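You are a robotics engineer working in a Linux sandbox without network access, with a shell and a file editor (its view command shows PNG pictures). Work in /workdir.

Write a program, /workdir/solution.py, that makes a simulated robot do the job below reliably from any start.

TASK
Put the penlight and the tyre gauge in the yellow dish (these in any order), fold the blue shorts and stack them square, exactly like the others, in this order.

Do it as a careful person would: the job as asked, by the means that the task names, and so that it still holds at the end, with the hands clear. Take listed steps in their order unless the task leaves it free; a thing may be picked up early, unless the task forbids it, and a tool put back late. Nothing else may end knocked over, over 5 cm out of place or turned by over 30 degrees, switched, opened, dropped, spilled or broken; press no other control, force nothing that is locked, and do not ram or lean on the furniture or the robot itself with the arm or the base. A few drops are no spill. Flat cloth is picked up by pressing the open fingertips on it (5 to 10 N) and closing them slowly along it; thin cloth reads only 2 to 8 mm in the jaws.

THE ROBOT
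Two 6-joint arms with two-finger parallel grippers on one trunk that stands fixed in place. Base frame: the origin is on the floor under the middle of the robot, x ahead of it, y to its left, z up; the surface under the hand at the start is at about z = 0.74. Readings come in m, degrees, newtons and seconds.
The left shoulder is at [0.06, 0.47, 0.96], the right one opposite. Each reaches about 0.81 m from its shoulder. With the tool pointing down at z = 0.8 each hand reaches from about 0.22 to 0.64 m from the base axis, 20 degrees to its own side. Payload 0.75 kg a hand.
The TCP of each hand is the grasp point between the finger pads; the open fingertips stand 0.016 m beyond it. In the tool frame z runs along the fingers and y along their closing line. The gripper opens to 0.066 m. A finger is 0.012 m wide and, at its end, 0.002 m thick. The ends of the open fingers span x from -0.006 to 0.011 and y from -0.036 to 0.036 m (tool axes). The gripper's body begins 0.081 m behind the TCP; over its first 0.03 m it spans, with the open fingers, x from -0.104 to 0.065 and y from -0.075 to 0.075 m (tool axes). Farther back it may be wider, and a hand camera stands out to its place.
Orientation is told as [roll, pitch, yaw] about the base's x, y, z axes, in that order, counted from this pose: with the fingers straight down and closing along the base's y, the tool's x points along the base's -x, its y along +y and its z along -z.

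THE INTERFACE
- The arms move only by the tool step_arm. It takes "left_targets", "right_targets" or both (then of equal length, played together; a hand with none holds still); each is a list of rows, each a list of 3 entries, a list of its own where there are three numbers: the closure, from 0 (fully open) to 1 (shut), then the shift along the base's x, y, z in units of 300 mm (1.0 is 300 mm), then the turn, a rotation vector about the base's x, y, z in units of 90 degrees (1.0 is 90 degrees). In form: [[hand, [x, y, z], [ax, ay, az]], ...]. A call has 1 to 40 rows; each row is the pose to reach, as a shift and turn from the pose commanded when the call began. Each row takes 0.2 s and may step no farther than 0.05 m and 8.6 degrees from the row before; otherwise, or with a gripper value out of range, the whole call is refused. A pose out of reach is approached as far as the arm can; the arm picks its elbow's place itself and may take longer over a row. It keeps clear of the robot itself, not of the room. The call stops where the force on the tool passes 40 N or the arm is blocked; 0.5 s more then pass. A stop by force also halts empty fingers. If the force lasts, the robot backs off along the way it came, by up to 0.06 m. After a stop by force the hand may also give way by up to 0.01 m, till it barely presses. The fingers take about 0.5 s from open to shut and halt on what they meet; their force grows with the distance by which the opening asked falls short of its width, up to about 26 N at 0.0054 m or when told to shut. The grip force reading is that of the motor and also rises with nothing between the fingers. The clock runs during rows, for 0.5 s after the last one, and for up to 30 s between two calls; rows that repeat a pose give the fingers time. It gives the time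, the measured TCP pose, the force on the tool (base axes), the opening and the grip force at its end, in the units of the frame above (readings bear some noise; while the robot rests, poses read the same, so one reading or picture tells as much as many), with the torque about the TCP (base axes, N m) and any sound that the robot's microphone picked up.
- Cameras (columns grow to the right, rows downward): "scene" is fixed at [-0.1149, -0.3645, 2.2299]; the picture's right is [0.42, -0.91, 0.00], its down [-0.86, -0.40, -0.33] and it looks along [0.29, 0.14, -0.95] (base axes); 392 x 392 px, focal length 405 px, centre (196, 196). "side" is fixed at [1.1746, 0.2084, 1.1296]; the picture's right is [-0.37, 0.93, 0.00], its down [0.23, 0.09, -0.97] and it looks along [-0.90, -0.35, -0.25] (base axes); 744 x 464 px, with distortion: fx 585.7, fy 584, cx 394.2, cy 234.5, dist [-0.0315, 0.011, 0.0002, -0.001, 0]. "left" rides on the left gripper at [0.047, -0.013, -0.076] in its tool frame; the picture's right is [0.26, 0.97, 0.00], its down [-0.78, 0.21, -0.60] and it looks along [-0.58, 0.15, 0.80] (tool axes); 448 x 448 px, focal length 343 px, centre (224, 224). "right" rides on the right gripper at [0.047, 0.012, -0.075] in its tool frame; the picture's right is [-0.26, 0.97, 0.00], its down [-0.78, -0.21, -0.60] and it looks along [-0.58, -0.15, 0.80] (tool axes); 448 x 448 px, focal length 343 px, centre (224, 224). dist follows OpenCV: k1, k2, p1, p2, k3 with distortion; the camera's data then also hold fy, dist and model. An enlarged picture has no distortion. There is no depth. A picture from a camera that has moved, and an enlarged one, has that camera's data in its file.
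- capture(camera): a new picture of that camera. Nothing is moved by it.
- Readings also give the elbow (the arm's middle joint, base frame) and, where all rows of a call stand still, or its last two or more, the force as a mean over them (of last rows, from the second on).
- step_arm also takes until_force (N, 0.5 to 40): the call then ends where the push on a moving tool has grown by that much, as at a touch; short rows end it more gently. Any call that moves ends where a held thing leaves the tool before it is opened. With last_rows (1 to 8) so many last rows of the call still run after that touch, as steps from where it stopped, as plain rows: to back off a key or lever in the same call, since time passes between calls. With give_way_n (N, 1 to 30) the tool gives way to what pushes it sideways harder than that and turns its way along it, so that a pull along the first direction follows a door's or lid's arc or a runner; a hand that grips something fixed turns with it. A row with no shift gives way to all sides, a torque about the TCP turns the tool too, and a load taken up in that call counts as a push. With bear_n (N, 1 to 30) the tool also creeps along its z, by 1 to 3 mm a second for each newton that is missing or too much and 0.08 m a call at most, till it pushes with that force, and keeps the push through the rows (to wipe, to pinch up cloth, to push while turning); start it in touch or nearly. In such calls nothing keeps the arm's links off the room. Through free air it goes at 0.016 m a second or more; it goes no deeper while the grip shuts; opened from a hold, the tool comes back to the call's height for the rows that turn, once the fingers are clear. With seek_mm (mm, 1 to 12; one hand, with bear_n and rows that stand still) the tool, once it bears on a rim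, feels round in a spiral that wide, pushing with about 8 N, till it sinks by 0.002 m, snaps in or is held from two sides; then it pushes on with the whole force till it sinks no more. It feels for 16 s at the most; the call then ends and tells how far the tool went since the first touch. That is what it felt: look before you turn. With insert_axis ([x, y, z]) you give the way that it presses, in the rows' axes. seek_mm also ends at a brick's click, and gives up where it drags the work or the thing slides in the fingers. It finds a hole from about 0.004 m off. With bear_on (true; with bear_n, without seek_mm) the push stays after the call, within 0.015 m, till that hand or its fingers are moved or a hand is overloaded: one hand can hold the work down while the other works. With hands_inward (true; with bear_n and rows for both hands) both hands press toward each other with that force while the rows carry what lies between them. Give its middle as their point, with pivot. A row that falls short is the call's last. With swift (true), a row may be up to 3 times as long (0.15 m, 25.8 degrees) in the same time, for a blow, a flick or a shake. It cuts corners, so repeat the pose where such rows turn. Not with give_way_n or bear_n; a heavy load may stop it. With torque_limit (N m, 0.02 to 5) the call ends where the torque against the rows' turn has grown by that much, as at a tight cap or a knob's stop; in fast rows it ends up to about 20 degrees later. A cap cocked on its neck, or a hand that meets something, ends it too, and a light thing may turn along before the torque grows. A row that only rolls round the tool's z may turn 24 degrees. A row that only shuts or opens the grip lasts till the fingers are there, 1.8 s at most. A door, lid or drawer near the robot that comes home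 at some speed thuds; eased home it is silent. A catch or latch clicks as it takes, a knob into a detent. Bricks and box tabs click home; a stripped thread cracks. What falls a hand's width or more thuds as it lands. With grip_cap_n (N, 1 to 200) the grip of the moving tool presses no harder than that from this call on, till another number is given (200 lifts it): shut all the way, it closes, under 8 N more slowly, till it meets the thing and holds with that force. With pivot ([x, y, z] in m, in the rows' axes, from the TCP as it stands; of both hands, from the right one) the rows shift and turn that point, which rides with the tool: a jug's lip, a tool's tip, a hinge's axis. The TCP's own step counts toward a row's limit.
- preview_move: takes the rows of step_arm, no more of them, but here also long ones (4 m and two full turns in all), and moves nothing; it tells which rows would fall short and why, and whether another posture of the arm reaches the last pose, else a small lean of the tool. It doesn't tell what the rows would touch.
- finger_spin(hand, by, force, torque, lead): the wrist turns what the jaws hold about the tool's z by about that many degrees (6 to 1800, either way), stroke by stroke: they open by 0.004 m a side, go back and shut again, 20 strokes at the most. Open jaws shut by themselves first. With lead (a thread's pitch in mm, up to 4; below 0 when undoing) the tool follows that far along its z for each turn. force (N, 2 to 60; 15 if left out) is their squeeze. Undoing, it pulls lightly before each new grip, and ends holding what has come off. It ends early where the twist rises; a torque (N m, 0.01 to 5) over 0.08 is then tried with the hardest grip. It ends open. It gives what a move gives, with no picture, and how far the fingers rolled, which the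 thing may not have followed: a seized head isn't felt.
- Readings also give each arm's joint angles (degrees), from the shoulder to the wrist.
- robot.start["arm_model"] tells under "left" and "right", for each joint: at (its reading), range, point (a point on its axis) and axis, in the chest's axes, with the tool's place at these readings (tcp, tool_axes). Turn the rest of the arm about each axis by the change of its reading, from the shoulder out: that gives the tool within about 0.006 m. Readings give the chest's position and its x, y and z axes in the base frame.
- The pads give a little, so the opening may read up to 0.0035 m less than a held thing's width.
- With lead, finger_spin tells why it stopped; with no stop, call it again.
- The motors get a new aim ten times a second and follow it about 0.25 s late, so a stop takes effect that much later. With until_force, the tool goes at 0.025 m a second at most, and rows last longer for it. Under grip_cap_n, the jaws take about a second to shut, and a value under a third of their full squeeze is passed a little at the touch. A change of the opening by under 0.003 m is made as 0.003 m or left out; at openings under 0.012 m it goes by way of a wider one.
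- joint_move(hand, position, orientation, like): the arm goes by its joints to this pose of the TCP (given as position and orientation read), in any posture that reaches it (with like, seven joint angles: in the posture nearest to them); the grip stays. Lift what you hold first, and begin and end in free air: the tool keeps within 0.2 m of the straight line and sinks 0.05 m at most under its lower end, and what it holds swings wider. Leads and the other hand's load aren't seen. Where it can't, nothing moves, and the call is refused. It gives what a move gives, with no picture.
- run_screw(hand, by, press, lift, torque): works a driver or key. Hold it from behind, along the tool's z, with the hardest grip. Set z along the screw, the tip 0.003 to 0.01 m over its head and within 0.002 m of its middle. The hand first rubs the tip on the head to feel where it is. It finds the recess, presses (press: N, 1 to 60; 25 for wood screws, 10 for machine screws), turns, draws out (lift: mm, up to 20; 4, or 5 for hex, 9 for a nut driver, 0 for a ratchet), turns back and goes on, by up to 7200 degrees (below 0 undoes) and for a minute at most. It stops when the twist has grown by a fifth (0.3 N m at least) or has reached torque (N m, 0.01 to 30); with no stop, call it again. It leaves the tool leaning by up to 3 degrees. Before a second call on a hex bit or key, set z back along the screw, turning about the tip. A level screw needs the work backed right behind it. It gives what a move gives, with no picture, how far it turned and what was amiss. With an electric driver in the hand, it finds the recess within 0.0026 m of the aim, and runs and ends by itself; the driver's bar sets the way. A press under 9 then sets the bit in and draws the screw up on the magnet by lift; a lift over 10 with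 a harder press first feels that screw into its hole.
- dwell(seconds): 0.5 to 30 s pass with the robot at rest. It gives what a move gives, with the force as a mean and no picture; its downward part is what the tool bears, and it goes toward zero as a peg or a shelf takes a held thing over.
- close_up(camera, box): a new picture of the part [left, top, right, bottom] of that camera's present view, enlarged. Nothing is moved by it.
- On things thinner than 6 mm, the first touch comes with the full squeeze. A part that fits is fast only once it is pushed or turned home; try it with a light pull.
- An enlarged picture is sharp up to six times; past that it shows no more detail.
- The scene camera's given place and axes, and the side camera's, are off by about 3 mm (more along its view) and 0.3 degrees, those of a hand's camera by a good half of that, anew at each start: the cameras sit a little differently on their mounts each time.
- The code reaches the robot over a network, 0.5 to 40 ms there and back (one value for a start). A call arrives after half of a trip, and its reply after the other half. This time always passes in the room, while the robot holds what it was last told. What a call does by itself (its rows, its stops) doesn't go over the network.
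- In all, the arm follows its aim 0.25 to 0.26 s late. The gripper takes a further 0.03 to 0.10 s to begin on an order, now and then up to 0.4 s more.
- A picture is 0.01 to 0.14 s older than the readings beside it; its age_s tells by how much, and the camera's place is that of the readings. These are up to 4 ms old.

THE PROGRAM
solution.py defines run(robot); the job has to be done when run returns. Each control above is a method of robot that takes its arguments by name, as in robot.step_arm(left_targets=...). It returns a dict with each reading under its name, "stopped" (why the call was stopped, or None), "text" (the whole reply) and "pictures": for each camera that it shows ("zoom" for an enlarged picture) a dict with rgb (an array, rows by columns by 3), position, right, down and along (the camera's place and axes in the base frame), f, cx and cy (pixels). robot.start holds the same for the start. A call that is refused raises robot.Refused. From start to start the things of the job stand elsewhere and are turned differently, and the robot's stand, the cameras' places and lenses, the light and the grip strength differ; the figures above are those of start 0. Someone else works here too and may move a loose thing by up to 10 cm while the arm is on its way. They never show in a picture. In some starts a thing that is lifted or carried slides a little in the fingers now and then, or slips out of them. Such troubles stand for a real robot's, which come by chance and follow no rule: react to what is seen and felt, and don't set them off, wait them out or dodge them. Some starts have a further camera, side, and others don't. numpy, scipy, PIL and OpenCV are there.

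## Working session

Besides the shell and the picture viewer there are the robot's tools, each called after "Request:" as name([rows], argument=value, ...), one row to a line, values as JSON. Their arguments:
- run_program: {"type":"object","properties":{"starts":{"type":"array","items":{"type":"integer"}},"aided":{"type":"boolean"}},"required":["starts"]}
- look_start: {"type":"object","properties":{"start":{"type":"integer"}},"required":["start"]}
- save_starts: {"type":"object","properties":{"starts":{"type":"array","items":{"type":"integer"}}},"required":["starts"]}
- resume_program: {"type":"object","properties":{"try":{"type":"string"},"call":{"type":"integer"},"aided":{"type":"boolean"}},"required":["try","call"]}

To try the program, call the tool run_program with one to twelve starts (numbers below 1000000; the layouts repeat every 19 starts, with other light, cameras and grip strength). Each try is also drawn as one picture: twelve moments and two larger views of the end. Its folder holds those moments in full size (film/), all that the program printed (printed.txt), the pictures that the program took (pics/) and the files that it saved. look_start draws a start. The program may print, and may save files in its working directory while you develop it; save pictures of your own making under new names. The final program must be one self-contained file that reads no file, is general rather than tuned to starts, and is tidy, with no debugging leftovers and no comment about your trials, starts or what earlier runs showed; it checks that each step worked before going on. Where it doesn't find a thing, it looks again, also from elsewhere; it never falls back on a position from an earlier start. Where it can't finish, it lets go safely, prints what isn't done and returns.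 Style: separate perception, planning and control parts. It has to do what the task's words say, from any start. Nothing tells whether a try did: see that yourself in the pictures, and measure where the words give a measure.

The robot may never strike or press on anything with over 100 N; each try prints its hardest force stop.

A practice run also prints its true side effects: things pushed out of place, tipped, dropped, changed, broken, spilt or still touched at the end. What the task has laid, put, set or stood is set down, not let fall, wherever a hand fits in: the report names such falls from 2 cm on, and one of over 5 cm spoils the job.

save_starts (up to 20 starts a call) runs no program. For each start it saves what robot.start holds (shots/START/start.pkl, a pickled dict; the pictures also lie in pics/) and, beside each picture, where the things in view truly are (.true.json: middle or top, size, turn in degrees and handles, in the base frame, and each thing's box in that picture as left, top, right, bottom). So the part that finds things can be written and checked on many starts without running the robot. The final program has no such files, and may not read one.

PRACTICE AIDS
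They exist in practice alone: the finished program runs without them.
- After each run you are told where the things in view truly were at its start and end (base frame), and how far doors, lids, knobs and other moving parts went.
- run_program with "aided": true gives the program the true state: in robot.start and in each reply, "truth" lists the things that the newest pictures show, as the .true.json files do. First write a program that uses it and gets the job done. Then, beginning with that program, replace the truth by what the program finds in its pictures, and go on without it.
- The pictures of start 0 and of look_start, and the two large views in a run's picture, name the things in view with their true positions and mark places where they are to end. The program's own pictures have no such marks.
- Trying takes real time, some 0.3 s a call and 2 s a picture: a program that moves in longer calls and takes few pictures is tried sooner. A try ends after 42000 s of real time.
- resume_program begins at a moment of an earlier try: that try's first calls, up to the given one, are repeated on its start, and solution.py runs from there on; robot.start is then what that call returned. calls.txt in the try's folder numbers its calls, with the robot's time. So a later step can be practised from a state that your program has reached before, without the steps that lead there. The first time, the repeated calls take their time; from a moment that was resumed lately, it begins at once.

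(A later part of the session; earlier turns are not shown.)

```bash
cd /workdir && cat src/e_job.py && cat src/d_things.py
```

```text
# ----------------------------------------------------------------------------
# The job as a whole
# ----------------------------------------------------------------------------

class Job:
    """Does the steps in their order, and leaves the pile and the tray where they were."""

    FOLDING_TRIES = 20
    # Seconds of real time after which the folding is not begun anew.
    PATIENCE = 22000.0

    def __init__(self, robot):
        self.began = time.monotonic()
        self.workplace = Workplace(robot)
        self.tidier = Tidier(self.workplace)
        self.spreader = Spreader(self.workplace)
        self.folder = Folder(self.workplace)
        self.tray_home = self.workplace.look_at_tray().frame
        self.pile_home = self.workplace.look_at_pile()
        self.pile_fetched = False
        self.stacked = False

    def steps(self):
        return [
            ("the penlight is not in the dish", lambda: self.tidier.put_in_dish("penlight", "tyre gauge")),
            ("the tyre gauge is not in the dish", lambda: self.tidier.put_in_dish("tyre gauge", "penlight")),
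            ("the shorts are not folded and stacked", self.fold_and_stack),
            ("the pile is not back in its place", self.return_pile),
            ("the tray is not back in its place", self.return_tray),
            ("the dish does not hold both things at the end", self.check_dish),
        ]

    def attempt(self, step):
        """Does a step, and gives the reason if it fails."""
        try:
            step()
        except (Setback, self.workplace.arms.robot.Refused) as failure:
            return str(failure)
        except (ValueError, IndexError):
            return "a picture does not show what it should"
        return None

    def fold_and_stack(self):
        workplace = self.workplace
        self.tidier.slide_tray(tray_aside(workplace.table, workplace.look_at_tray()))
        dish = workplace.look_for("dish")
        aside, stacking = pile_aside(workplace.table, workplace.look_at_pile(), dish), stacking_place(workplace.table, dish)
        self.tidier.slide_pile(aside, 0.03)
        for tries_left in reversed(range(self.FOLDING_TRIES)):
            reason = self.attempt(self.fold) or self.attempt(lambda: self.stack(stacking))
            if reason is None:
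                return
            last = not tries_left or time.monotonic() - self.began > self.PATIENCE
            if self.pile_fetched and not (last and self.stacked):
                self.make_room(aside)
            if last:
                self.spreader.put_down()
                raise Setback(reason)
            print(f"Folding anew: {reason}.")

    def fold(self):
        self.spreader.take_waistband()
        self.folder.halve(self.folder.lay_flat())
        self.folder.fold_across()

    def stack(self, stacking):
        """Brings the pile to where both hands reach over it, and lays the folded shorts on it till they lie square."""
        folder = self.folder
        pack, hold = folder.set_aside(stacking)
        self.pile_fetched = True
        self.workplace.look_at_pile()
        self.tidier.slide_pile(stacking, 0.02)
        holds = folder.lay_on_pile(pack, hold)
        self.stacked = True
        for lays_left in reversed(range(3)):
            shift = folder.correction(pack)
            if shift is None:
                return
            if lays_left:
                holds = folder.lay_again(holds, shift)
        raise Setback("the shorts do not lie square on the pile")

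    def make_room(self, aside):
        """Parts the shorts from the pile, and moves the pile out of their way again."""
        if self.workplace.loose_corner is None:
            self.spreader.take_off_pile()
        else:
            self.workplace.hands.leave_lying()
        self.stacked = False
        self.workplace.look_at_pile()
        self.tidier.slide_pile(aside, 0.03)
        self.pile_fetched = False

    def return_pile(self):
        self.workplace.look_at_pile()
        if self.stacked:
            self.tidier.push_stack(self.pile_home)
        else:
            self.tidier.slide_pile(self.pile_home, 0.025)

    def return_tray(self):
        if not self.stacked and not touches(self.workplace.tray, self.workplace.find_shorts(), 0.0):
            raise Setback("the shorts lie in its way")
        self.tidier.slide_tray(self.tray_home)

    def check_dish(self):
        self.tidier.put_in_dish("penlight", "tyre gauge")
        self.tidier.put_in_dish("tyre gauge", "penlight")

    def clear_hands(self):
        """Sets down whatever is still held, and takes the hands away."""
        arms, hands = self.workplace.arms, self.workplace.hands
        for hand in HANDS:
            if arms.aim[hand].closure > 0.94:
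                if arms.opening(hand) > EMPTY:
                    point = hands.fingertips(hand)
                    arms.shift({hand: (self.workplace.ground(point) + 0.02 - point[2]) * UP}, step=0.03)
                hands.let_go(hand, 0.02)
        arms.park()


def run(robot):
    try:
        job = Job(robot)
    except (Setback, robot.Refused) as failure:
        print(f"Nothing is done: {failure}.")
        return
    for shortcoming, step in job.steps():
        reason = job.attempt(step)
        job.attempt(job.clear_hands)
        if reason:
            print(f"Not done: {shortcoming} ({reason}).")


# ----------------------------------------------------------------------------
# The job: finding things, and the rigid ones
# ----------------------------------------------------------------------------

class Workplace:
    """The robot at the table, and where things were last seen."""

    def __init__(self, robot):
        self.arms = Arms(robot)
        self.hands = Hands(self.arms)
        self.arms.park()
        self.cameras = Cameras(robot, self.arms)
        self.survey = self.cameras.overview()
        self.top, self.warmth = table_patch(self.survey)
        xs, ys = self.survey.points[self.top].T
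        near = np.percentile(xs, 0.2) + 0.005
        self.table = Table(near, left=np.percentile(ys, 99.8), right=np.percentile(ys, 0.2), front=max(near + 0.025, 0.26))
        self.last_seen = {}
        self.tray = None
        self.pile = None
        self.loose_corner = None

    def on_table(self, view):
        return self.survey.sample(self.top, view.behind(self.survey.z))

    def look_for(self, name):
        """Finds a small thing, first where it was last and then all over the table."""
        patch = largest_patch(self.survey.coloured(LOOKS[name].colour) & self.top)
        hint = self.last_seen.get(name, self.survey.points[patch].mean(axis=0) if patch.any() else None)
        tiles = [(self.table.near + x, self.table.left - y) for x in (0.2, 0.55) for y in (0.3, 0.7, 1.1)]
        looks = [(self.look_from_above, hint, 0.16), (self.look_by_hand, hint, 0.2)] if hint is not None else []
        looks += [(look, tile, 0.3) for look in (self.look_from_above, self.look_by_hand) for tile in tiles]
        for look, centre, half in looks:
            box = look(name, centre, half)
            if box:
                self.last_seen[name] = box.frame.origin
                return box
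        raise Setback(f"the {name} is not to be seen")

    def look_from_above(self, name, centre, half):
        self.arms.park()
        view = self.cameras.top_view(centre, half, TABLE + LOOKS[name].height)
        return find_thing(view, name, self.on_table(view))

    def look_by_hand(self, name, centre, half):
        view = self.view_by_hand(centre, half, TABLE + LOOKS[name].height)
        return find_thing(view, name, self.on_table(view))

    def view_by_hand(self, centre, half, z):
        hand = "left" if centre[1] > 0 else "right"
        position = at((np.clip(centre[0], 0.28, 0.42), centre[1]), TABLE + 0.12 + half)
        self.arms.park([other for other in HANDS if other != hand])
        self.arms.travel({hand: Goal(position, tool_axes(0.0, 18.0, 180.0), 0.0)})
        return self.cameras.hand_view(hand, centre, half, z, half / 150)

    def look_at_tray(self):
        """Finds the tray: where it is expected, or else as the largest grey patch on the left."""
        self.arms.park()
        for search in (self.tray is None, True):
            if search:
                view = self.cameras.overview()
                grey = view.grown(self.top & view.seen & (view.warmth() < 0.6 * self.warmth), -0.04)
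                grey = largest_patch(grey & (view.points[..., 1] > self.table.left - 0.6))
                if not grey.any():
                    continue
            centre = view.points[grey].mean(axis=0) if search else self.tray.frame.origin
            view = self.cameras.top_view(centre, 0.27, TABLE + TRAY_HEIGHT)
            box = find_tray(view, self.warmth, self.on_table(view), self.tray)
            if box:
                self.tray = box
                return box
        raise Setback("the tray is not to be seen")

    def search_pile(self):
        """The middle of the largest blue patch that is not in the tray."""
        view = self.cameras.overview()
        patch = largest_patch(view.coloured("blue") & self.top & ~view.within(self.tray.frame.origin, 0.22))
        if view.area(patch) < 0.02:
            raise Setback("the pile is not to be seen")
        return view.points[patch].mean(axis=0)

    def look_at_pile(self, expected=None):
        """Finds the pile where it is expected, and looks again if only a part of it shows there."""
        self.arms.park()
        expected = expected or self.pile
        centre, angle = (expected.world(PILE_MIDDLE), expected.angle) if expected else (self.search_pile(), 0.0)
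        for turns, worst in (((-20, 0, 20), 0.011), ((-50, -25, 0, 25, 50), 0.02)):
            view = self.cameras.top_view(centre, 0.27, PILE_TOP)
            mask = largest_patch(view.coloured("blue") & view.grown(self.on_table(view), 0.06) & view.within(centre, 0.26))
            face = view.top_face(mask, PILE_TOP - TABLE - 0.01)
            if view.area(face) > 0.01:
                frame, misfit = fit_garment(view, face, FOLDED, angle + np.array(turns))
                if misfit < worst:
                    self.pile, self.pile_view, self.pile_mask = frame, view, mask
                    return frame
                centre = view.points[face].mean(axis=0)
            elif self.pile:
                centre = self.pile.world(PILE_MIDDLE)
        raise Setback("the pile is not to be seen")

    def ground(self, point):
        return PILE_TOP if self.pile_view.sample(self.pile_mask, point) else TABLE

    def beside_pile(self, view):
        """What shows of the shorts in a scene view; against the pile they do not."""
        pile = self.pile_view.sample(self.pile_view.grown(self.pile_mask, 0.004), view.behind(self.pile_view.z))
        return view.coloured("blue") & ~pile

    def look_at_shorts(self, centre, half=0.33, z=TABLE + 0.01, cell=0.002):
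        self.arms.park()
        view = self.cameras.top_view(centre, half, z, cell)
        cloth = largest_patch(self.beside_pile(view) & view.grown(self.on_table(view), 0.01))
        if view.area(cloth) < 0.01:
            raise Setback("the shorts are not where they should be")
        return view, cloth

    def find_shorts(self):
        """The middle of the shorts, wherever they lie on the table."""
        self.arms.park()
        for _ in range(2):
            view = self.cameras.overview()
            cloth = largest_patch(view.grown(self.beside_pile(view) & self.top, -0.01))
            if view.area(cloth) > 0.004:
                return view.points[cloth].mean(axis=0)
        raise Setback("the shorts are not to be seen")


class Tidier:
    """Puts the small things in the dish and shifts the tray."""

    def __init__(self, workplace):
        self.workplace = workplace
        self.arms, self.hands, self.cameras = workplace.arms, workplace.hands, workplace.cameras

    def put_in_dish(self, name, other):
        """Works on until the thing is seen in the dish; the left hand passes on what the right cannot reach."""
        for _ in range(8):
            thing, dish, neighbour = map(self.workplace.look_for, (name, "dish", other))
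            if lies_in(thing, dish):
                return
            hand = picking_hand(thing)
            if thing.frame.origin[0] < PLATFORM_EDGE + 0.055:
                self.hands.push(hand, *raking(thing.frame.origin), tips_first=False)
            elif self.pick_up(hand, name, thing.frame):
                relay = relay_place(self.workplace.table, self.workplace.tray, neighbour)
                if hand == "left":
                    self.set_down(hand, relay)
                else:
                    self.lay_in(name, dish, place_in_dish(dish, neighbour), relay)
            self.workplace.last_seen[name] = self.arms.position(hand)[:2]
        raise Setback(f"the {name} does not get into the dish")

    def pick_up(self, hand, name, frame):
        ground = self.workplace.ground(frame.origin)
        for _ in range(3):
            self.hands.hover({hand: Pinch(at(frame.origin, ground), frame.angle + 90, 0.052, 45)}, height=0.06, setback=0.025)
            seen = find_thing(self.cameras.hand_view(hand, frame.origin, 0.16, ground + LOOKS[name].height), name)
            if seen is None:
                return False
            moved = distance(seen.frame.origin, frame.origin) > 0.022 or abs(wrapped(seen.frame.angle - frame.angle, 180)) > 12
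            frame = seen.frame
            if not moved:
                break
        if not moved and self.hands.lower(hand, at(frame.origin, ground)) < 0.012:
            self.hands.shut([hand])
            if self.hands.holds_thing(hand):
                self.arms.shift({hand: 0.05 * UP}, step=0.025)
                if self.hands.holds_thing(hand):
                    return True
        self.hands.let_go(hand)
        return False

    def carry(self, hand, frame, rise=0.0):
        """Carries the held thing low over the table to a place, and tells whether it is still held."""
        arms, point = self.arms, at(frame.origin, TABLE + 0.045 + rise)
        axes, cost = pinch_options(hand, point, frame.angle + 90, 0, tilt=tilt_of(arms.axes(hand)))
        axes = arms.orient({hand: point}, {hand: (axes, cost + 0.06 * angle_between(axes, arms.axes(hand)))})[hand]
        goal = Goal(point - FINGERTIP * axes[:, 2], axes)
        points = way_past(self.workplace.tray, arms.aim[hand].position, goal.position)
        poses = poses_along(hand, arms.aim[hand], goal, points, TABLE + 0.05 + rise + FINGERTIP)
        if arms.move(*({hand: pose} for pose in poses)) and self.hands.holds_thing(hand):
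            return True
        if self.hands.holds_thing(hand):
            self.hands.lower(hand, at(arms.position(hand), TABLE + 0.004))
        self.hands.let_go(hand)
        return False

    def set_down(self, hand, frame):
        if self.carry(hand, frame):
            self.hands.lower(hand, at(frame.origin, TABLE + 0.003))
            self.hands.let_go(hand, 0.025)

    def carry_to_dish(self, name, frame):
        """Carries the held thing low over the dish; higher over its rim only if it has swung down in the fingers."""
        before = self.cameras.held_patch("right", name)
        if not self.carry("right", Frame(frame.origin + (0, 0.13), frame.angle)):
            return False
        rise = 0.03 * (likeness(before, self.cameras.held_patch("right", name)) < 0.7)
        self.arms.shift({"right": rise * UP})
        return self.carry("right", frame, rise)

    def lay_in(self, name, dish, offset, relay):
        """Lays the held thing in the dish, or back on the table if the dish has gone."""
        for _ in range(3):
            if not self.carry_to_dish(name, Frame(dish.frame.world(offset), dish.frame.angle)):
                return
            view = self.cameras.hand_view("right", dish.frame.origin, 0.15, TABLE + LOOKS["dish"].height, 0.0015, True)
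            frame = refind_dish(view, dish)
            if frame is None:
                break
            along, across = dish.frame.local(frame.origin)
            if abs(along) < 0.045 and abs(across) < 0.02:
                self.hands.lower("right", at(dish.frame.world(offset + (0, across)), TABLE + 0.009))
                return self.hands.let_go("right")
            dish = dish._replace(frame=frame)
        self.set_down("right", relay)

    def slide_tray(self, goal):
        """Slides the tray to a place by one of its walls."""
        arms, hands = self.arms, self.hands
        for attempt in range(5):
            tray = self.workplace.look_at_tray()
            if distance(tray.frame.origin, goal.origin) < 0.02 + 0.005 * attempt and abs(tray.frame.angle - goal.angle) < 18:
                return
            hold, line = tray_hold(tray, goal)
            wall = at(tray.frame.world(hold), TABLE + TRAY_HEIGHT - 0.018)
            hands.hover({"left": Pinch(wall, tray.frame.angle + line, 0.036 + 0.007 * attempt, 0)}, height=0.06)
            if hands.lower("left", wall) < 0.01:
                hands.shut(["left"])
                if arms.opening("left") > EMPTY:
                    hands.slide("left", at(goal.world(hold) - wall[:2], 0.003), goal.angle - tray.frame.angle)
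                    self.workplace.tray = tray._replace(frame=goal)
            hands.let_go("left", 0.025)
        raise Setback("the tray does not slide to its place")

    def slide_pile(self, goal, tolerance):
        """Drags the pile to a place with a fingertip, for as long as that brings it closer."""
        workplace, dish = self.workplace, self.workplace.look_for("dish")
        for _ in range(7):
            offset = pile_offset(workplace.pile, goal)
            if offset < tolerance:
                return
            self.hands.drag("right", [at(point, PILE_TOP) for point in plan_drag(workplace.pile, goal, dish)])
            if pile_offset(workplace.look_at_pile(goal), goal) > offset - 0.004 and lies_near(workplace.pile, goal, 0.04, 20):
                return
        if not lies_near(workplace.pile, goal, 0.04, 25):
            raise Setback("the pile does not slide to its place")

    def push_stack(self, goal):
        """Pushes the pile by its sides, which leaves what lies on top alone, and learns where they touch the fingers."""
        workplace, dish, play = self.workplace, self.workplace.look_for("dish"), {}
        for _ in range(16):
            push = plan_push(workplace.pile, goal, dish)
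            if push is None:
                break
            end = push.start + (push.length + play.get(push.side, -0.008)) * push.way
            reached = self.hands.push(push.hand, at(push.start - PUSH_RUN_UP * push.way, PUSH_HEIGHT), at(end, PUSH_HEIGHT))
            pile = workplace.look_at_pile(Frame(workplace.pile.origin + push.length * push.way, workplace.pile.angle))
            moved = (pile.world(push.hold) - push.start) @ push.way
            play[push.side] = np.clip((reached[:2] - push.start) @ push.way - moved, -0.02, 0.02)
        if not lies_near(workplace.pile, goal, 0.04, 25):
            raise Setback("the pile does not get back to its place")
```

```bash
cd /workdir && cat src/a_plans.py && cat src/b_qcloth.py
```

```text
# ----------------------------------------------------------------------------
# Planning: places for the rigid things
# ----------------------------------------------------------------------------

def touches(box, point, margin):
    return bool((np.abs(box.frame.local(point)) < np.array([box.length, box.width]) / 2 + margin).all())


def beside_wall(tray, point, margin=0.03):
    """Whether a pinch at this point might catch the tray."""
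    return touches(tray, point, margin) and not touches(tray, point, -margin)


def lies_in(thing, dish):
    ends = thing.frame.world([(-thing.length / 2, 0), (thing.length / 2, 0)])
    return all(touches(dish, end, -0.005) for end in ends)


def picking_hand(thing):
    return "right" if distance(thing.frame.origin, SHOULDER["right"]) < 0.595 else "left"


def relay_place(table, tray, neighbour):
    """A free place near the table's edge that both hands reach."""
    places = [np.array([max(table.near + x, 0.32), y]) for x in (0.09, 0.12) for y in np.arange(-0.1, 0.06, 0.02)]

    def cost(place):
        crowding = 0.3 * (touches(tray, place, 0.06) + touches(neighbour, place, 0.06))
        return max(distance(place, SHOULDER["left"]), distance(place, SHOULDER["right"]) + 0.02) + crowding

    return Frame(min(places, key=cost), 90.0)


def raking(point):
    """The path that rakes a thing away from the robot's platform; where the fingers do not fit behind it, they drag it."""
    return [at((x, point[1]), TABLE + 0.006) for x in (max(point[0] - 0.03, PLATFORM_EDGE + 0.011), 0.275)]


def way_past(tray, start, end):
    """Points on the straight way between two others, drawn towards the robot where the tray stands in it."""
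    points = [(start + share * (end - start))[:2] for share in SHARES]
    for point in points:
        while touches(tray, point, 0.05) and point[0] > 0.25:
            point[0] -= 0.01
    return points


def tray_aside(table, tray):
    """The nearest place for the tray that leaves room for the shorts and keeps them in the left hand's reach."""
    rim = Frame(np.zeros(2), tray.frame.angle).world(along_outline(rectangle(tray.length, tray.width), 0.02))
    steps = np.stack(np.meshgrid(np.arange(0, 0.36, 0.01), np.arange(0, 0.36, 0.01)), -1).reshape(-1, 2)
    places = tray.frame.origin + steps
    x, y = np.moveaxis(places[:, None] + rim, -1, 0)
    in_the_way = sum(depth.max(axis=1).clip(0) for depth in (0.29 - y, np.minimum(0.43 - y, table.front + 0.34 - x)))
    off_table = y.max(axis=1) - table.left
    too_far = np.linalg.norm(places - SHOULDER["left"][:2], axis=1) - 0.725
    cost = np.linalg.norm(steps, axis=1) + np.clip([5 * in_the_way, 20 * off_table, 20 * too_far], 0, None).sum(axis=0)
    return Frame(places[np.argmin(cost)], tray.frame.angle)


def tray_hold(tray, goal):
    """The place on a wall, and the heading across it, by which the tray slides to a goal with the least turning."""
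    holds = [((-tray.length / 2, y), 0.0) for y in np.arange(-0.07, 0.071, 0.02)]
    holds += [((x, tray.width / 2), 90.0) for x in np.arange(-0.1, 0.101, 0.02)]
    across = left_of(unit(tray.frame.local(goal.origin)))

    def cost(hold):
        reach = max(distance(frame.world(hold[0]), SHOULDER["left"]) for frame in (tray.frame, goal))
        return abs(across @ hold[0]) + 0.2 * max(reach - 0.58, 0) + 5 * max(reach - 0.66, 0)

    return min(holds, key=cost)


def place_in_dish(dish, neighbour):
    """Where a thing goes in the dish's frame: beside its neighbour, if that lies there."""
    side = np.sign(dish.frame.local(neighbour.frame.origin)[1]) if lies_in(neighbour, dish) else 1.0
    return np.array([0.0, -0.017 * side])


# ----------------------------------------------------------------------------
# Planning: the cloth's way
# ----------------------------------------------------------------------------

FAR_REACH = 0.71
# How far to the left the shorts' centre line lies while they are spread out.
FOLDING_LINE = 0.085
# The line along which the shorts are trailed by their legs.
TRAIL = Frame(np.array([0.0, 0.02]), 0.0)
TRAIL_HALF_SPAN = 0.25


def leftmost_reach(x, reach=FAR_REACH):
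    """How far to the left the right hand gets at this distance ahead."""
    return SHOULDER["right"][1] + np.sqrt(max(reach ** 2 - (x - SHOULDER["right"][0]) ** 2, 0))


def room_ahead(frame, half_span, reach):
    """How far ahead of a frame both hands get, side by side."""
    rooms = []
    for hand in HANDS:
        behind, aside = frame.local(SHOULDER[hand]) - (0, SIDE[hand] * half_span)
        rooms.append(behind + np.sqrt(max(reach ** 2 - aside ** 2, 0)))
    return min(rooms)


def reaching(hand, position, lean, twist=0.0):
    """A place for one hand, whose fingers lean the way the arm points."""
    return {hand: (position, bearing(hand, position) + twist, (lean, bearing(hand, position)))}


def two_handed(frame, half_span, stations, yaws, ground=TABLE):
    """Places for both hands, side by side, at stations (ahead, height) of a frame."""
    return [{hand: (at(frame.world((ahead, SIDE[hand] * half_span)), ground + height), yaws[hand] + frame.angle)
             for hand in HANDS} for ahead, height in stations]


def touching_down(start):
    """Stations that brush the lower edge of the hanging shorts over the table, away from the robot, from this distance ahead."""
    start = max(start, 0.245)
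    return [(start, LENGTH + 0.07), (start + 0.01, LENGTH - 0.01), (start + 0.12, LENGTH - 0.055)]


TRAIL_END = room_ahead(TRAIL, TRAIL_HALF_SPAN, FAR_REACH)


def drawing_out(table):
    """Stations that draw the shorts away from the robot, so that whatever hangs lowest trails."""
    return touching_down(table.front - 0.025) + [(0.59, 0.3), (TRAIL_END, 0.04)]


def trail_past(tray):
    """The line along which the trailing waistband keeps clear of the tray."""
    wall = tray.frame.world(rectangle(tray.length, tray.width))[:, 1].min()
    return Frame(np.array([0.0, np.clip(wall - 0.26, -0.025, TRAIL.origin[1])]), 0.0)


def drawing_in(table):
    """Stations that drag the waistband towards the robot till both hands reach it, and fold the legs back from the edge."""
    turn = max(0.365, table.near + 0.085)
    return [(0.7, 0.54), (0.675, 0.49), (0.55, 0.425), (turn + 0.005, 0.33), (turn, 0.19), (turn + 0.065, 0.055)]


def outward_lay(edge, waist):
    """Stations that lay the shorts out between two distances ahead; what does not fit in between is laid in a pleat."""
    return touching_down(edge) + [(max(edge + 0.255, 0.55), 0.3), (waist - 0.22, 0.21), (waist - 0.035, 0.055), (waist, 0.035)]


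def strip_place(table):
    """The middle of the halved shorts' fold; on a far table it lies to the right, for the right hand to reach across them."""
    ahead = np.clip(table.near + 0.047, 0.29, 0.372)
    return Frame(np.array([ahead, -min(0.5 * (ahead - 0.29), 0.038)]), 0.0)


def leg_drag(corners):
    """Where a fingertip takes the left leg's end, and the shift that brings it beside the right one's."""
    shift = np.clip(corners[0] + (-0.003, 0.018) - corners[1], (-0.02, -0.075), (0.02, 0.0))
    return at(corners[1] + (0.025, 0.025), TABLE + 0.004), shift


def hem_pinch(corners, leg, axes):
    """Where the hand goes so that a finger is well inside the hem of the left leg (1), the right one (-1) or each (0)."""
    closing = axes[:, 1] * np.sign(axes[1, 1])
    hems = corners[:, 0] + np.array([1, -1]) * closing[0] * FULL_OPENING / 2
    aside = leg * (np.ptp(corners[:, 1]) - 0.042) / 2
    return at((max(hems.mean() + 0.018, hems.max() + 0.014), corners[:, 1].mean() + aside), TABLE + 0.004)


def cross_fold(widths):
    """How far from the waist the fold runs, and its slant, such that the legs' ends come out as wide as the pile's."""
    slant = np.clip(min((0.311 - width) / (2 * (along - 0.27)) for along, width in widths.items()), 0, 0.1)
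    return 0.262 - 0.06 * slant, slant


def inward_lay(drop, start):
    """Stations that brush the long and then the short edge of hanging cloth over the ground, towards the robot."""
    touch = min(start - 0.115, 0.27)
    return [(start, drop + 0.07), (start - 0.015, drop + 0.015), (start - 0.09, drop - 0.03),
            (touch, 0.2), (touch - 0.085, 0.17), (0.04, 0.06), (0.0, 0.03)]


# An inward lay so short that little slides over the pile's far edge.
PILE_LAY = [(0.34, 0.33), (0.33, 0.265), (0.25, 0.245), (0.225, 0.195), (0.16, 0.168), (0.04, 0.06), (0.0, 0.03)]
PILE_LIFT = [(0.04, 0.08), (0.14, 0.18), (0.19, 0.27), (0.19, 0.34)]
# Makes up for how the cloth settles as the fingers let it go.
LAYING_DRIFT = np.array([0.001, 0.008])


# ----------------------------------------------------------------------------
# Planning: the pile's way
# ----------------------------------------------------------------------------

# The pile slides like a body of this radius of gyration when it is pressed on top, and when it is pushed by a side.
DRAG_GYRATION, PUSH_GYRATION = 0.13, 0.11


def pile_offset(frame, goal):
    """How far the pile's outline is from where it should be."""
    return np.linalg.norm(frame.world(FOLDED) - goal.world(FOLDED), axis=1).max()


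def lies_near(frame, goal, gap, turn):
    return distance(frame.world(PILE_MIDDLE), goal.world(PILE_MIDDLE)) < gap and abs(frame.angle - goal.angle) < turn


def pile_aside(table, pile, dish):
    """Where the pile leaves room for the shorts while they are spread out."""
    limit = strip_place(table).origin[1] - 0.255
    if pile.world(FOLDED)[:, 1].max() < limit:
        return pile
    behind_dish = dish.frame.origin[0] + dish.width / 2 + 0.035
    return Frame(np.array([max(pile.origin[0], behind_dish), max(limit - 0.028, table.right + 0.255)]), 0.0)


def stacking_place(table, dish):
    """Where both hands reach over the pile, clear of the dish."""
    best, outline = np.array([max(table.near - 0.015, 0.26), -0.025, 12.0]), along_outline(FOLDED, 0.015)
    changes = sorted(np.ndindex(16, 5, 3), key=lambda change: np.dot(change, (1, 0.8, 1)))
    places = [Frame(np.array([x, y]), angle) for x, y, angle in best + np.array(changes) * (0.01, 0.01, 4)]
    return next((place for place in places if not any(touches(dish, point, 0.015) for point in place.world(outline))), places[0])


def waiting_place(table, stacking, half_span):
    """Where the hands set the folded shorts down while the pile is fetched."""
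    return Frame(np.array([max(table.near + 0.05, 0.265), stacking.origin[1] + 0.335 - half_span]), stacking.angle - 7)


def pile_motions(angle, holds, paths, dish, gyration):
    """While points of the pile follow paths: its last headings, how errors of heading grow, and how far it shoves the dish."""
    holds, paths = holds @ (1, 1j), paths @ (1, 1j)
    arms = holds - PILE_MIDDLE @ (1, 1j)
    angles, growth = [np.radians(angle) + np.zeros(len(holds))], 0.0
    for step in np.diff(paths).T:
        moment = step * np.conj(arms * np.exp(1j * angles[-1])) / (gyration ** 2 + np.abs(arms) ** 2)
        angles.append(angles[-1] + moment.imag)
        growth = growth - moment.real
    angles = np.stack(angles, axis=1)
    rim = dish.frame.world(along_outline(rectangle(dish.length, dish.width), 0.05)) @ (1, 1j)
    local = (rim - paths[..., None]) * np.exp(-1j * angles[..., None]) + holds[:, None, None]
    overlap = np.minimum(local.real + 0.02, 0.175 - np.abs(local.imag + 0.15)).max(axis=-1)
    return np.degrees(angles[:, -1]), np.exp(growth), overlap


def plan_drag(frame, goal, dish):
    """The path for a fingertip on the pile that brings it closest to a goal, past the dish."""
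    spots = [(x, y) for x in np.arange(0.035, 0.24, 0.025) for y in -np.arange(0.035, 0.26, 0.025) if x < 0.17 or y > -0.16]
    bends = [(0.5, 0.0)] + [(share, bulge) for share in (0.15, 0.5, 0.85) for bulge in (0.04, 0.08, 0.14)]
    holds = np.repeat(spots, len(bends), axis=0)
    shares, bulges = np.tile(bends, (len(spots), 1)).T[..., None]
    starts, ends = frame.world(holds), goal.world(holds)
    vias = starts + shares * (ends - starts) + bulges * (1, 0)
    paths = np.concatenate([np.linspace(starts, vias, 10, endpoint=False, axis=1), np.linspace(vias, ends, 11, axis=1)], axis=1)
    angles, growth, overlap = pile_motions(frame.angle, holds, paths, dish, DRAG_GYRATION)
    shove = (overlap.max(axis=1) - overlap[:, [0, -1]].max(axis=1).clip(0, 0.02)).clip(0)
    reach = np.linalg.norm(paths - SHOULDER["right"][:2], axis=-1).max(axis=1)
    cost = np.abs(angles - goal.angle) + 2 * growth + 30 * bulges[:, 0] + 1500 * shove
    cost += 30 * (reach - 0.58).clip(0) + 3000 * (reach - FAR_REACH).clip(0)
    best = np.argmin(cost)
    return [starts[best], vias[best], ends[best]]


# The rectangle that the folded shorts have to fill, in the pile's frame.
STACK = Box(Frame(np.array([0.139, -0.154]), 0.0), 0.278, 0.314)


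Push = namedtuple("Push", "hand side hold start way length")
# Places on the pile's sides, each with the heading that leads into the pile.
PUSH_SPOTS = ([(x, 0, -90) for x in np.arange(0.03, 0.24, 0.025)] + [(0, -y, 0) for y in np.arange(0.045, 0.23, 0.025)]
              + [(0.272, -y, 180) for y in (0.045, 0.095, 0.145)] + [(x, -0.29, 90) for x in (0.07, 0.1, 0.13, 0.16)])
PUSHES = np.array([(*spot, skew, length) for spot in PUSH_SPOTS for skew in (-15, 0, 15)
                   for length in (0.008, 0.018, 0.035, 0.06, 0.1, 0.15)])
PUSH_RUN_UP = 0.035
PUSH_HEIGHT = TABLE + 0.016


def wrist_reach(hand, points, headings):
    """How far from the shoulder the wrist has to be for pushes with the fingers pointing their way."""
    offsets = (points - SHOULDER[hand][:2]) @ (1, 1j)
    leans = headings + wrapped(np.angle(offsets, deg=True) - headings).clip(-65, 65)
    return np.abs(offsets - 0.135 * np.exp(1j * np.radians(leans)))


def turned(points, angles):
    products = points @ (1, 1j) * np.exp(1j * np.radians(angles))
    return np.stack([products.real, products.imag], axis=-1)


def pile_misses(origins, angles, goal):
    """How badly poses of the pile miss a goal; what lies beyond it is hard to draw back."""
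    offsets = origins + turned(PILE_MIDDLE, angles) - goal.world(PILE_MIDDLE)
    gaps = np.linalg.norm(offsets, axis=-1)
    return gaps + 3 * (gaps - 0.015).clip(0, 0.04) + offsets[..., 0].clip(0) + 0.002 * np.abs(angles - goal.angle)


def first_push(frame, goal, dish, barred, depth=8, breadth=80):
    """Searches for a series of pushes that takes the pile to a goal past the dish, and gives the first one's number or -1."""
    origins, angles, costs, firsts = frame.origin[None], np.array([frame.angle]), np.zeros(1), None
    ranking = [(pile_misses(*frame, goal) - 0.003, -1)]
    for _ in range(depth):
        states, moves = (grid.ravel() for grid in np.indices((len(angles), len(PUSHES))))
        holds, (sides, skews, lengths) = PUSHES[moves, :2], PUSHES[moves, 2:].T
        headings = angles[states] + sides + skews
        starts, ways = origins[states] + turned(holds, angles[states]), direction(headings).T
        run_ups, ends = starts - PUSH_RUN_UP * ways, starts + lengths[:, None] * ways
        reach = np.min([np.maximum(wrist_reach(hand, run_ups, headings), wrist_reach(hand, ends, headings)) for hand in HANDS], axis=0)
        angles, _, overlap = pile_motions(angles[states], holds, np.linspace(starts, ends, 5, axis=1), dish, PUSH_GYRATION)
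        origins, firsts = ends - turned(holds, angles), moves if firsts is None else firsts[states]
        misses = pile_misses(origins, angles, goal)
        costs = costs[states] + 0.003 + 0.03 * misses + 0.00005 * np.abs(skews) + 0.3 * (reach - 0.57).clip(0)
        costs += 3 * (overlap[:, 1:].max(axis=1) + 0.12 * lengths - overlap[:, 0].clip(0.016)).clip(0)
        blocked = (np.abs(dish.frame.local(run_ups)) < np.array([dish.length, dish.width]) / 2 + 0.025).all(axis=1)
        blocked |= (reach > 0.585) | (run_ups[:, 0] - 0.03 * ways[:, 0] < PLATFORM_EDGE + 0.06)
        blocked |= origins[:, 0] < min(frame.origin[0], 0.26) - 0.02
        costs += 10 * (blocked | np.isin(firsts, barred))
        order = np.argsort(costs + misses)
        ranking.append(((costs + misses)[order[0]], firsts[order[0]]))
        cells = np.rint(np.column_stack([origins[order] / 0.035, angles[order] / 10])) @ (1, 1e3, 1e6)
        kept = order[np.sort(np.unique(cells, return_index=True)[1])[:breadth]]
        origins, angles, costs, firsts = origins[kept], angles[kept], costs[kept], firsts[kept]
    return min(ranking)[1]


def plan_push(frame, goal, dish):
    """The next push towards a goal that a hand can make, or None if there is none or no need of one."""
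    if lies_near(frame, goal, 0.02, 11):
        return None
    barred = []
    for _ in range(25):
        barred.append(first_push(frame, goal, dish, barred))
        if barred[-1] < 0:
            break
        x, y, side, skew, length = PUSHES[barred[-1]]
        start, way = frame.world((x, y)), direction(frame.angle + side + skew)
        path = [at(start + step * way, PUSH_HEIGHT) for step in (-PUSH_RUN_UP, length)]
        costs = {hand: path_options(hand, path, way)[1].min(initial=np.inf) for hand in HANDS}
        hand = min(costs, key=costs.get)
        if np.isfinite(costs[hand]):
            return Push(hand, side, np.array([x, y]), start, way, length)
    return None


Tip = namedtuple("Tip", "point inward sharpness")


def inward_at(view, cloth, point, radius):
    return unit(view.points[cloth & view.within(point, radius)].mean(axis=0) - point)


def cloth_tips(view, cloth, bare, radius=0.022):
    """Corners of the cloth's silhouette that stand out over bare ground."""
    size = int(radius / view.cell)
    disk = cv2.getStructuringElement(cv2.MORPH_ELLIPSE, (2 * size + 1,) * 2).astype(np.float32)
    cloth = view.grown(view.grown(cloth, -0.003), 0.003)
    share = cv2.filter2D((bare & ~cloth).astype(np.float32), -1, disk / disk.sum())
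    share *= cloth & ~ndimage.binary_erosion(cloth)
    peaks = (share > 0.53) & (share < 0.8) & (share == ndimage.maximum_filter(share, 2 * size))
    return [Tip(point, inward_at(view, cloth, point, radius), sharpness)
            for point, sharpness in zip(view.points[peaks], share[peaks])]


def tip_near(view, point, radius=0.03):
    """The cloth's corner close to where it is expected, or None."""
    cloth = view.coloured("blue")
    tips = cloth_tips(view, cloth, view.seen, 0.016)
    tips = [tip for tip in tips if distance(tip.point, point) < radius]
    return max(tips, key=lambda tip: tip.sharpness - 4 * distance(tip.point, point), default=None)


def outermost_tip(tips, expected):
    """Of the corners close to a frame's origin, a sharp one that lies farthest back, or None."""
    def cost(tip):
        return expected.local(tip.point)[0] + 3 * max(distance(tip.point, expected.origin) - 0.045, 0) - 0.15 * tip.sharpness

    return min((tip for tip in tips if distance(tip.point, expected.origin) < 0.12), key=cost, default=None)


def farthest_tip(view, cloth, way):
    """The end of the cloth's silhouette in a direction, at a corner if there is one close by; None if there is no cloth."""
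    cloth = view.grown(largest_patch(view.grown(cloth, -0.003)), 0.003)
    end = max(view.points[cloth], key=lambda point: point @ way, default=None)
    if end is None:
        return None
    tips = [tip for tip in cloth_tips(view, cloth, view.seen, 0.028) if distance(tip.point, end) < 0.045]
    return max(tips, key=lambda tip: tip.sharpness, default=Tip(end, inward_at(view, cloth, end, 0.025), 0.5))


def trails_broadly(view, cloth):
    """Whether the cloth's near end is as broad as only the waist can be."""
    ahead, aside = np.moveaxis(TRAIL.local(view.points), -1, 0)
    cloth = view.grown(cloth & (np.abs(aside) < 0.24), -0.004)
    end = ahead[cloth].min()
    return end < 0.445 and view.area(cloth & (np.abs(ahead - end - 0.06) < 0.02)) > 0.24 * 0.04


def trailing_corner(view, cloth, front):
    """The corner that trails farthest behind the hands, or None."""
    def lead(tip):
        ahead, aside = TRAIL.local(tip.point)
        return ahead - 0.35 * abs(aside)

    tips = [tip for tip in cloth_tips(view, cloth, view.seen) if tip.point[0] > front and -0.27 < tip.point[1] < 0.39]
    return min((tip for tip in tips if lead(tip) < 0.43), key=lead, default=None)


def waistband_ends(view, cloth):
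    """Two sharp corners on the far side, one for each hand, with a straight edge of a waistband's length between; or None."""
    tips = [tip for tip in cloth_tips(view, cloth, view.seen) if tip.sharpness > 0.575 and tip.point[0] > 0.47]
    pairs = [{"left": left, "right": right} for left, right in itertools.permutations(tips, 2)
             if 0.3 < distance(left.point, right.point) < 0.41 and left.point[1] - right.point[1] > 0.25]
    for pair in sorted(pairs, key=lambda pair: -sum(tip.point[0] + 0.3 * tip.sharpness for tip in pair.values())):
        ends = {hand: tip.point for hand, tip in pair.items()}
        inside, outside = (view.sample(cloth, frame_between(ends).world(np.linspace((ahead, -0.13), (ahead, 0.13))))
                           for ahead in (-0.03, 0.04))
        if inside.all() and not outside.any():
            return ends
    return None


def run_end(view, mask, start, way, longest):
    """How far a patch goes on from a point in it."""
    steps = np.arange(0, longest, view.cell)
    inside = view.sample(mask, start + steps[:, None] * way)
    return longest if inside.all() else steps[np.argmin(inside)]


def inner_hem_corners(view, cloth, guess):
    """The corners of the right and left leg beside the gap between them, or None."""
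    brightness = view.channels[2]
    size = int(0.014 / view.cell) | 1
    cloth = cloth & (brightness > 0.68 * ndimage.grey_closing(brightness, (size, size)))
    cloth = view.grown(view.grown(cloth, -0.003), 0.003)
    local = guess.local(view.points)
    across = cv2.morphologyEx(cloth.astype(np.uint8), cv2.MORPH_CLOSE, np.ones((int(0.13 / view.cell) | 1, 1), np.uint8),
                              borderType=cv2.BORDER_CONSTANT, borderValue=0) > 0
    gap = across & ~cloth & view.seen & (np.abs(local) < (0.14, 0.1)).all(axis=-1)
    labels, count = ndimage.label(ndimage.binary_dilation(gap))
    patches = [gap & (labels == label) for label in range(1, count + 1)]
    gap = max(patches, key=lambda patch: np.ptp(local[patch][:, 0]), default=None)
    if gap is None or np.ptp(local[gap][:, 0]) < 0.015:
        return None
    points = local[gap]
    end = points[:, 0].max()
    mouth = points[np.abs(points[:, 0] - max(end - 0.018, points[:, 0].min())) < 0.004]
    corners = []
    for side, edge in ((1, mouth[:, 1].max()), (-1, mouth[:, 1].min())):
        start = guess.world((mouth[0, 0], edge + side * 0.013))
        corners.append(guess.world((mouth[0, 0] + run_end(view, cloth, start, direction(guess.angle), 0.06), edge)))
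    return np.array(corners)


def refind_hem_corners(view, expected, play):
    """The inner corners of the right and left leg that best explain a hand's view, close to where they are expected."""
    evidence = (view.coloured("blue") - 1.5 * (view.seen & (view.warmth() > 0.04) & (view.channels[0] > 45))) * view.cell ** 2
    pulls = [0.002 * np.linalg.norm(view.points - corner, axis=-1) for corner in expected]
    corners = expected
    for margin in (play, 0.03):
        window = ((view.points > corners.min(axis=0) - margin) & (view.points < corners.max(axis=0) + (0.03, margin))).all(axis=-1)
        to_right = np.cumsum(np.cumsum((evidence * window)[:, ::-1], axis=1)[:, ::-1], axis=0)
        right, left = to_right - pulls[0], to_right[-1] - to_right - pulls[1]
        both = right.max(axis=1)[:, None] + left.max(axis=1) - np.tri(len(left), k=-1)
        rows = np.unravel_index(np.argmax(both), both.shape)
        corners = np.array([view.points[row, np.argmax(score[row])] for row, score in zip(rows, (right, left))])
    return corners


def edge_point(view, mask, frame, start, angle, longest=0.3):
    """Where a patch ends on the way from a point of a frame along one of its headings."""
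    start, way = frame.world(start), direction(frame.angle + angle)
    return start + way * run_end(view, mask, start, way, longest)


def fit_garment(view, mask, outline, angles, hidden=None):
    """Fits an outline to a patch of cloth, trying it at several headings."""
    centre = view.points[mask].mean(axis=0)
    middle = along_outline(outline).mean(axis=0)
    return fit_outline(view, mask, outline, [Frame(Frame(centre, angle).world(-middle), angle) for angle in angles], hidden)


def measure_strip(view, cloth):
    """The frame of the halved shorts, from the waist end of their fold, and how well they match their outline."""
    frame, misfit = fit_garment(view, cloth, HALVED, (-90,))
    first, last = (edge_point(view, cloth, frame, (along, 0.12), -90) for along in (0.04, 0.23))
    frame = Frame(first, heading(last - first))
    waist = frame.local(edge_point(view, cloth, frame, (0.06, 0.09), 180))[0]
    return Frame(frame.world((waist, 0)), frame.angle), misfit


def strip_edge(view, cloth, strip, along, side):
    """How far from the strip's fold its outer edge (side 1) or its inner edge (side -1) lies."""
    return strip.local(edge_point(view, cloth, strip, (along, 0.13), 90 * side))[1]


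def measure_pack(view, cloth, hidden, angle):
    """The tightest rectangle round the twice folded shorts, and how well they match their outline."""
    points, boxes = view.points[view.grown(view.grown(cloth, -0.004), 0.004)], []
    for frame in (Frame(np.zeros(2), angle + turn) for turn in np.arange(-7, 7.1, 0.5)):
        local = frame.local(points)
        low, high = local.min(axis=0), local.max(axis=0)
        boxes.append(Box(Frame(frame.world((low + high) / 2), frame.angle), *(high - low)))
    return min(boxes, key=lambda box: box.length + box.width), fit_garment(view, cloth, FOLDED, (angle,), hidden)[1]


def measure_overhang(view, frame, box):
    """How far the pile and all that lies on it stand out of a box in its frame: behind and to the right, ahead and to the left."""
    cloth = view.grown(largest_patch(view.grown(view.coloured("blue"), -0.004)), 0.004)
    local = box.frame.local(frame.local(view.points[view.top_face(cloth, PILE_TOP - TABLE - 0.01)]))
    return np.array([-local.min(axis=0), local.max(axis=0)]) - (box.length / 2, box.width / 2)
```

```bash
cd /workdir && cat dev/t_pf.py && cat dev/t_dr.py && cat dev/mk.sh dev/final.sh && ls runs 2>/dev/null | tail -3; ls
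```

```text
# t_pf.py RUNS size : pack fits with mask, hidden part and outline
src=open('/workdir/dev/stages.py').read().split("if __name__")[0]; exec(src)
S=int(sys.argv[2]); ims=[]
for d in runs(sys.argv[1]):
    P=pics_of(d)
    if not any('measure_pack' in q['next'] for q in P): continue
    scene=pic(P[0]['file']); g=colour_gains(scene,{})['scene']; survey=whole_view(balanced(pic(P[1]['file']),g)); top,warm=table_patch(survey)
    on=lambda v:survey.sample(top,v.behind(survey.z))
    for q in P:
        if 'measure_pack' not in q['next']: continue
        m=re.search(r'F\(\[ *(\S+) +(\S+) *\] (-?[\d.]+)\) ([\d.]+)x([\d.]+)\), ([\d.]+)',q['next']); x,y,a,ln,w,mf=map(float,m.groups())
        v=TopView(balanced(pic(q['file']),g),(x,y),0.2,TABLE+0.015,0.0015)
        cloth=largest_patch(v.coloured('blue')&v.grown(on(v),0.01))
        arm=(v.warmth()<0.4*warm)&~v.coloured('blue')|~on(v); hid=v.grown(v.grown(arm,-0.004),0.006)
        f,mis=fit_garment(v,cloth,FOLDED,(a,),hid)
        v.rgb[hid^ndimage.binary_erosion(hid)]=(0,255,255)
        im=show(v,cloth,lines=[f.world(FOLDED)],txt=f"{d[-3:]}#{q['n']} {ln}x{w} {mf} {mis:.3f}",size=S); n=len(v.rgb)
        m=re.search(r'cloth (\[\[.*\]\]) neck (\[[^\]]*\])',q['line'])
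        for p,name in zip(list(np.array(eval(m[1])))+[np.array(eval(m[2]))],'ABCDN'):
            pp=tuple(int(round(S/n*(n-0.5-u))) for u in v.pixels(p)[::-1]); cv2.putText(im,name,(pp[0]-4,pp[1]+4),0,0.45,(255,255,255),1)
        ims.append(im)
save(grid(ims,int(sys.argv[3])),'a')
# drift of the corners from the pack's planned place to where they end on the pile
exec(open('/workdir/dev/stages.py').read().split("if __name__")[0])
def truthpts(l):
    m=re.search(r'cloth (\[\[.*\]\]) neck (\[[^\]]*\])',l)
    return np.array(eval(m[1])+[eval(m[2])]) if m else None
R=[]
for d in runs(sys.argv[1]):
    L=open(d+'/log.txt').read().split('\n'); T=None; k=0; holds=None
    for l in L:
        t=truthpts(l)
        if t is not None: T=t
        m=re.search(r'measure_pack \(Box\(F\(\[ *(\S+) +(\S+) *\] (-?[\d.]+)\) ([\d.]+)x([\d.]+)\), ([\d.]+)',l)
        if m: x,y,a,ln,w,mf=map(float,m.groups()); PF=Frame(np.array([x,y]),a); P0=STACK.frame.world(PF.local(T)); k=0
        m=re.search(r'= pile F\(\[(.*?)\] (\S+)\)',l)
        if m: F=Frame(np.array([float(x) for x in m[1].split()]),float(m[2]))
        m=re.search(r'cross_fold \(([\d.]+), ([\d.]+)',l)
        if m: sl=float(m[2])
        if 'release<lay_' in l: holds=np.array([[float(v) for v in s.split()] for s in re.findall(r'\| [lr] \[([^\]]*)\]',l)])
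        if 'measure_overhang' in l:
            P=F.local(T); oh=np.array(eval(l.split('measure_overhang')[1])); mm=lambda v:np.rint(1000*np.asarray(v)).astype(int)
            print(d.split('/')[-1][:3],d[-3:],k,f'px{F.origin[0]:.2f} {ln:.3f}x{w:.3f} sl{sl:.2f} waist',mm(P0[2:,0].max()),'->',mm(P[2:,0].max()),'dCD',mm((P-P0)[2:4].mean(0)),'dN',mm((P-P0)[4]),'dAB',mm((P-P0)[:2].mean(0)),'holds',mm(F.local(holds)).ravel(),'oh',mm(oh).ravel())
            if k==0: R.append([F.origin[0],*(P-P0)[2:4].mean(0),*(P-P0)[4],*(P-P0)[:2].mean(0),P[2:,0].max()-P0[2:,0].max()])
            k+=1
R=np.array(R); print(np.median(R,0).round(3),R.std(0).round(3))
#!/bin/bash
cd /workdir; cat src/a_geometry.py src/a_plans.py src/b_*.py src/c_control.py src/d_*.py src/e_job.py dev/dbg.py dev/ids.py dev/$1 dev/wrap.py > solution.py; python3 -m py_compile solution.py
#!/bin/bash
cd /workdir; cat src/a_geometry.py src/a_plans.py src/b_*.py src/c_control.py src/d_*.py src/e_job.py > solution.py; python3 -m py_compile solution.py
040_start287
040_start293
040_start298
__pycache__
dev
old
pics
runs
shots
solution.py
src
start0
view
```

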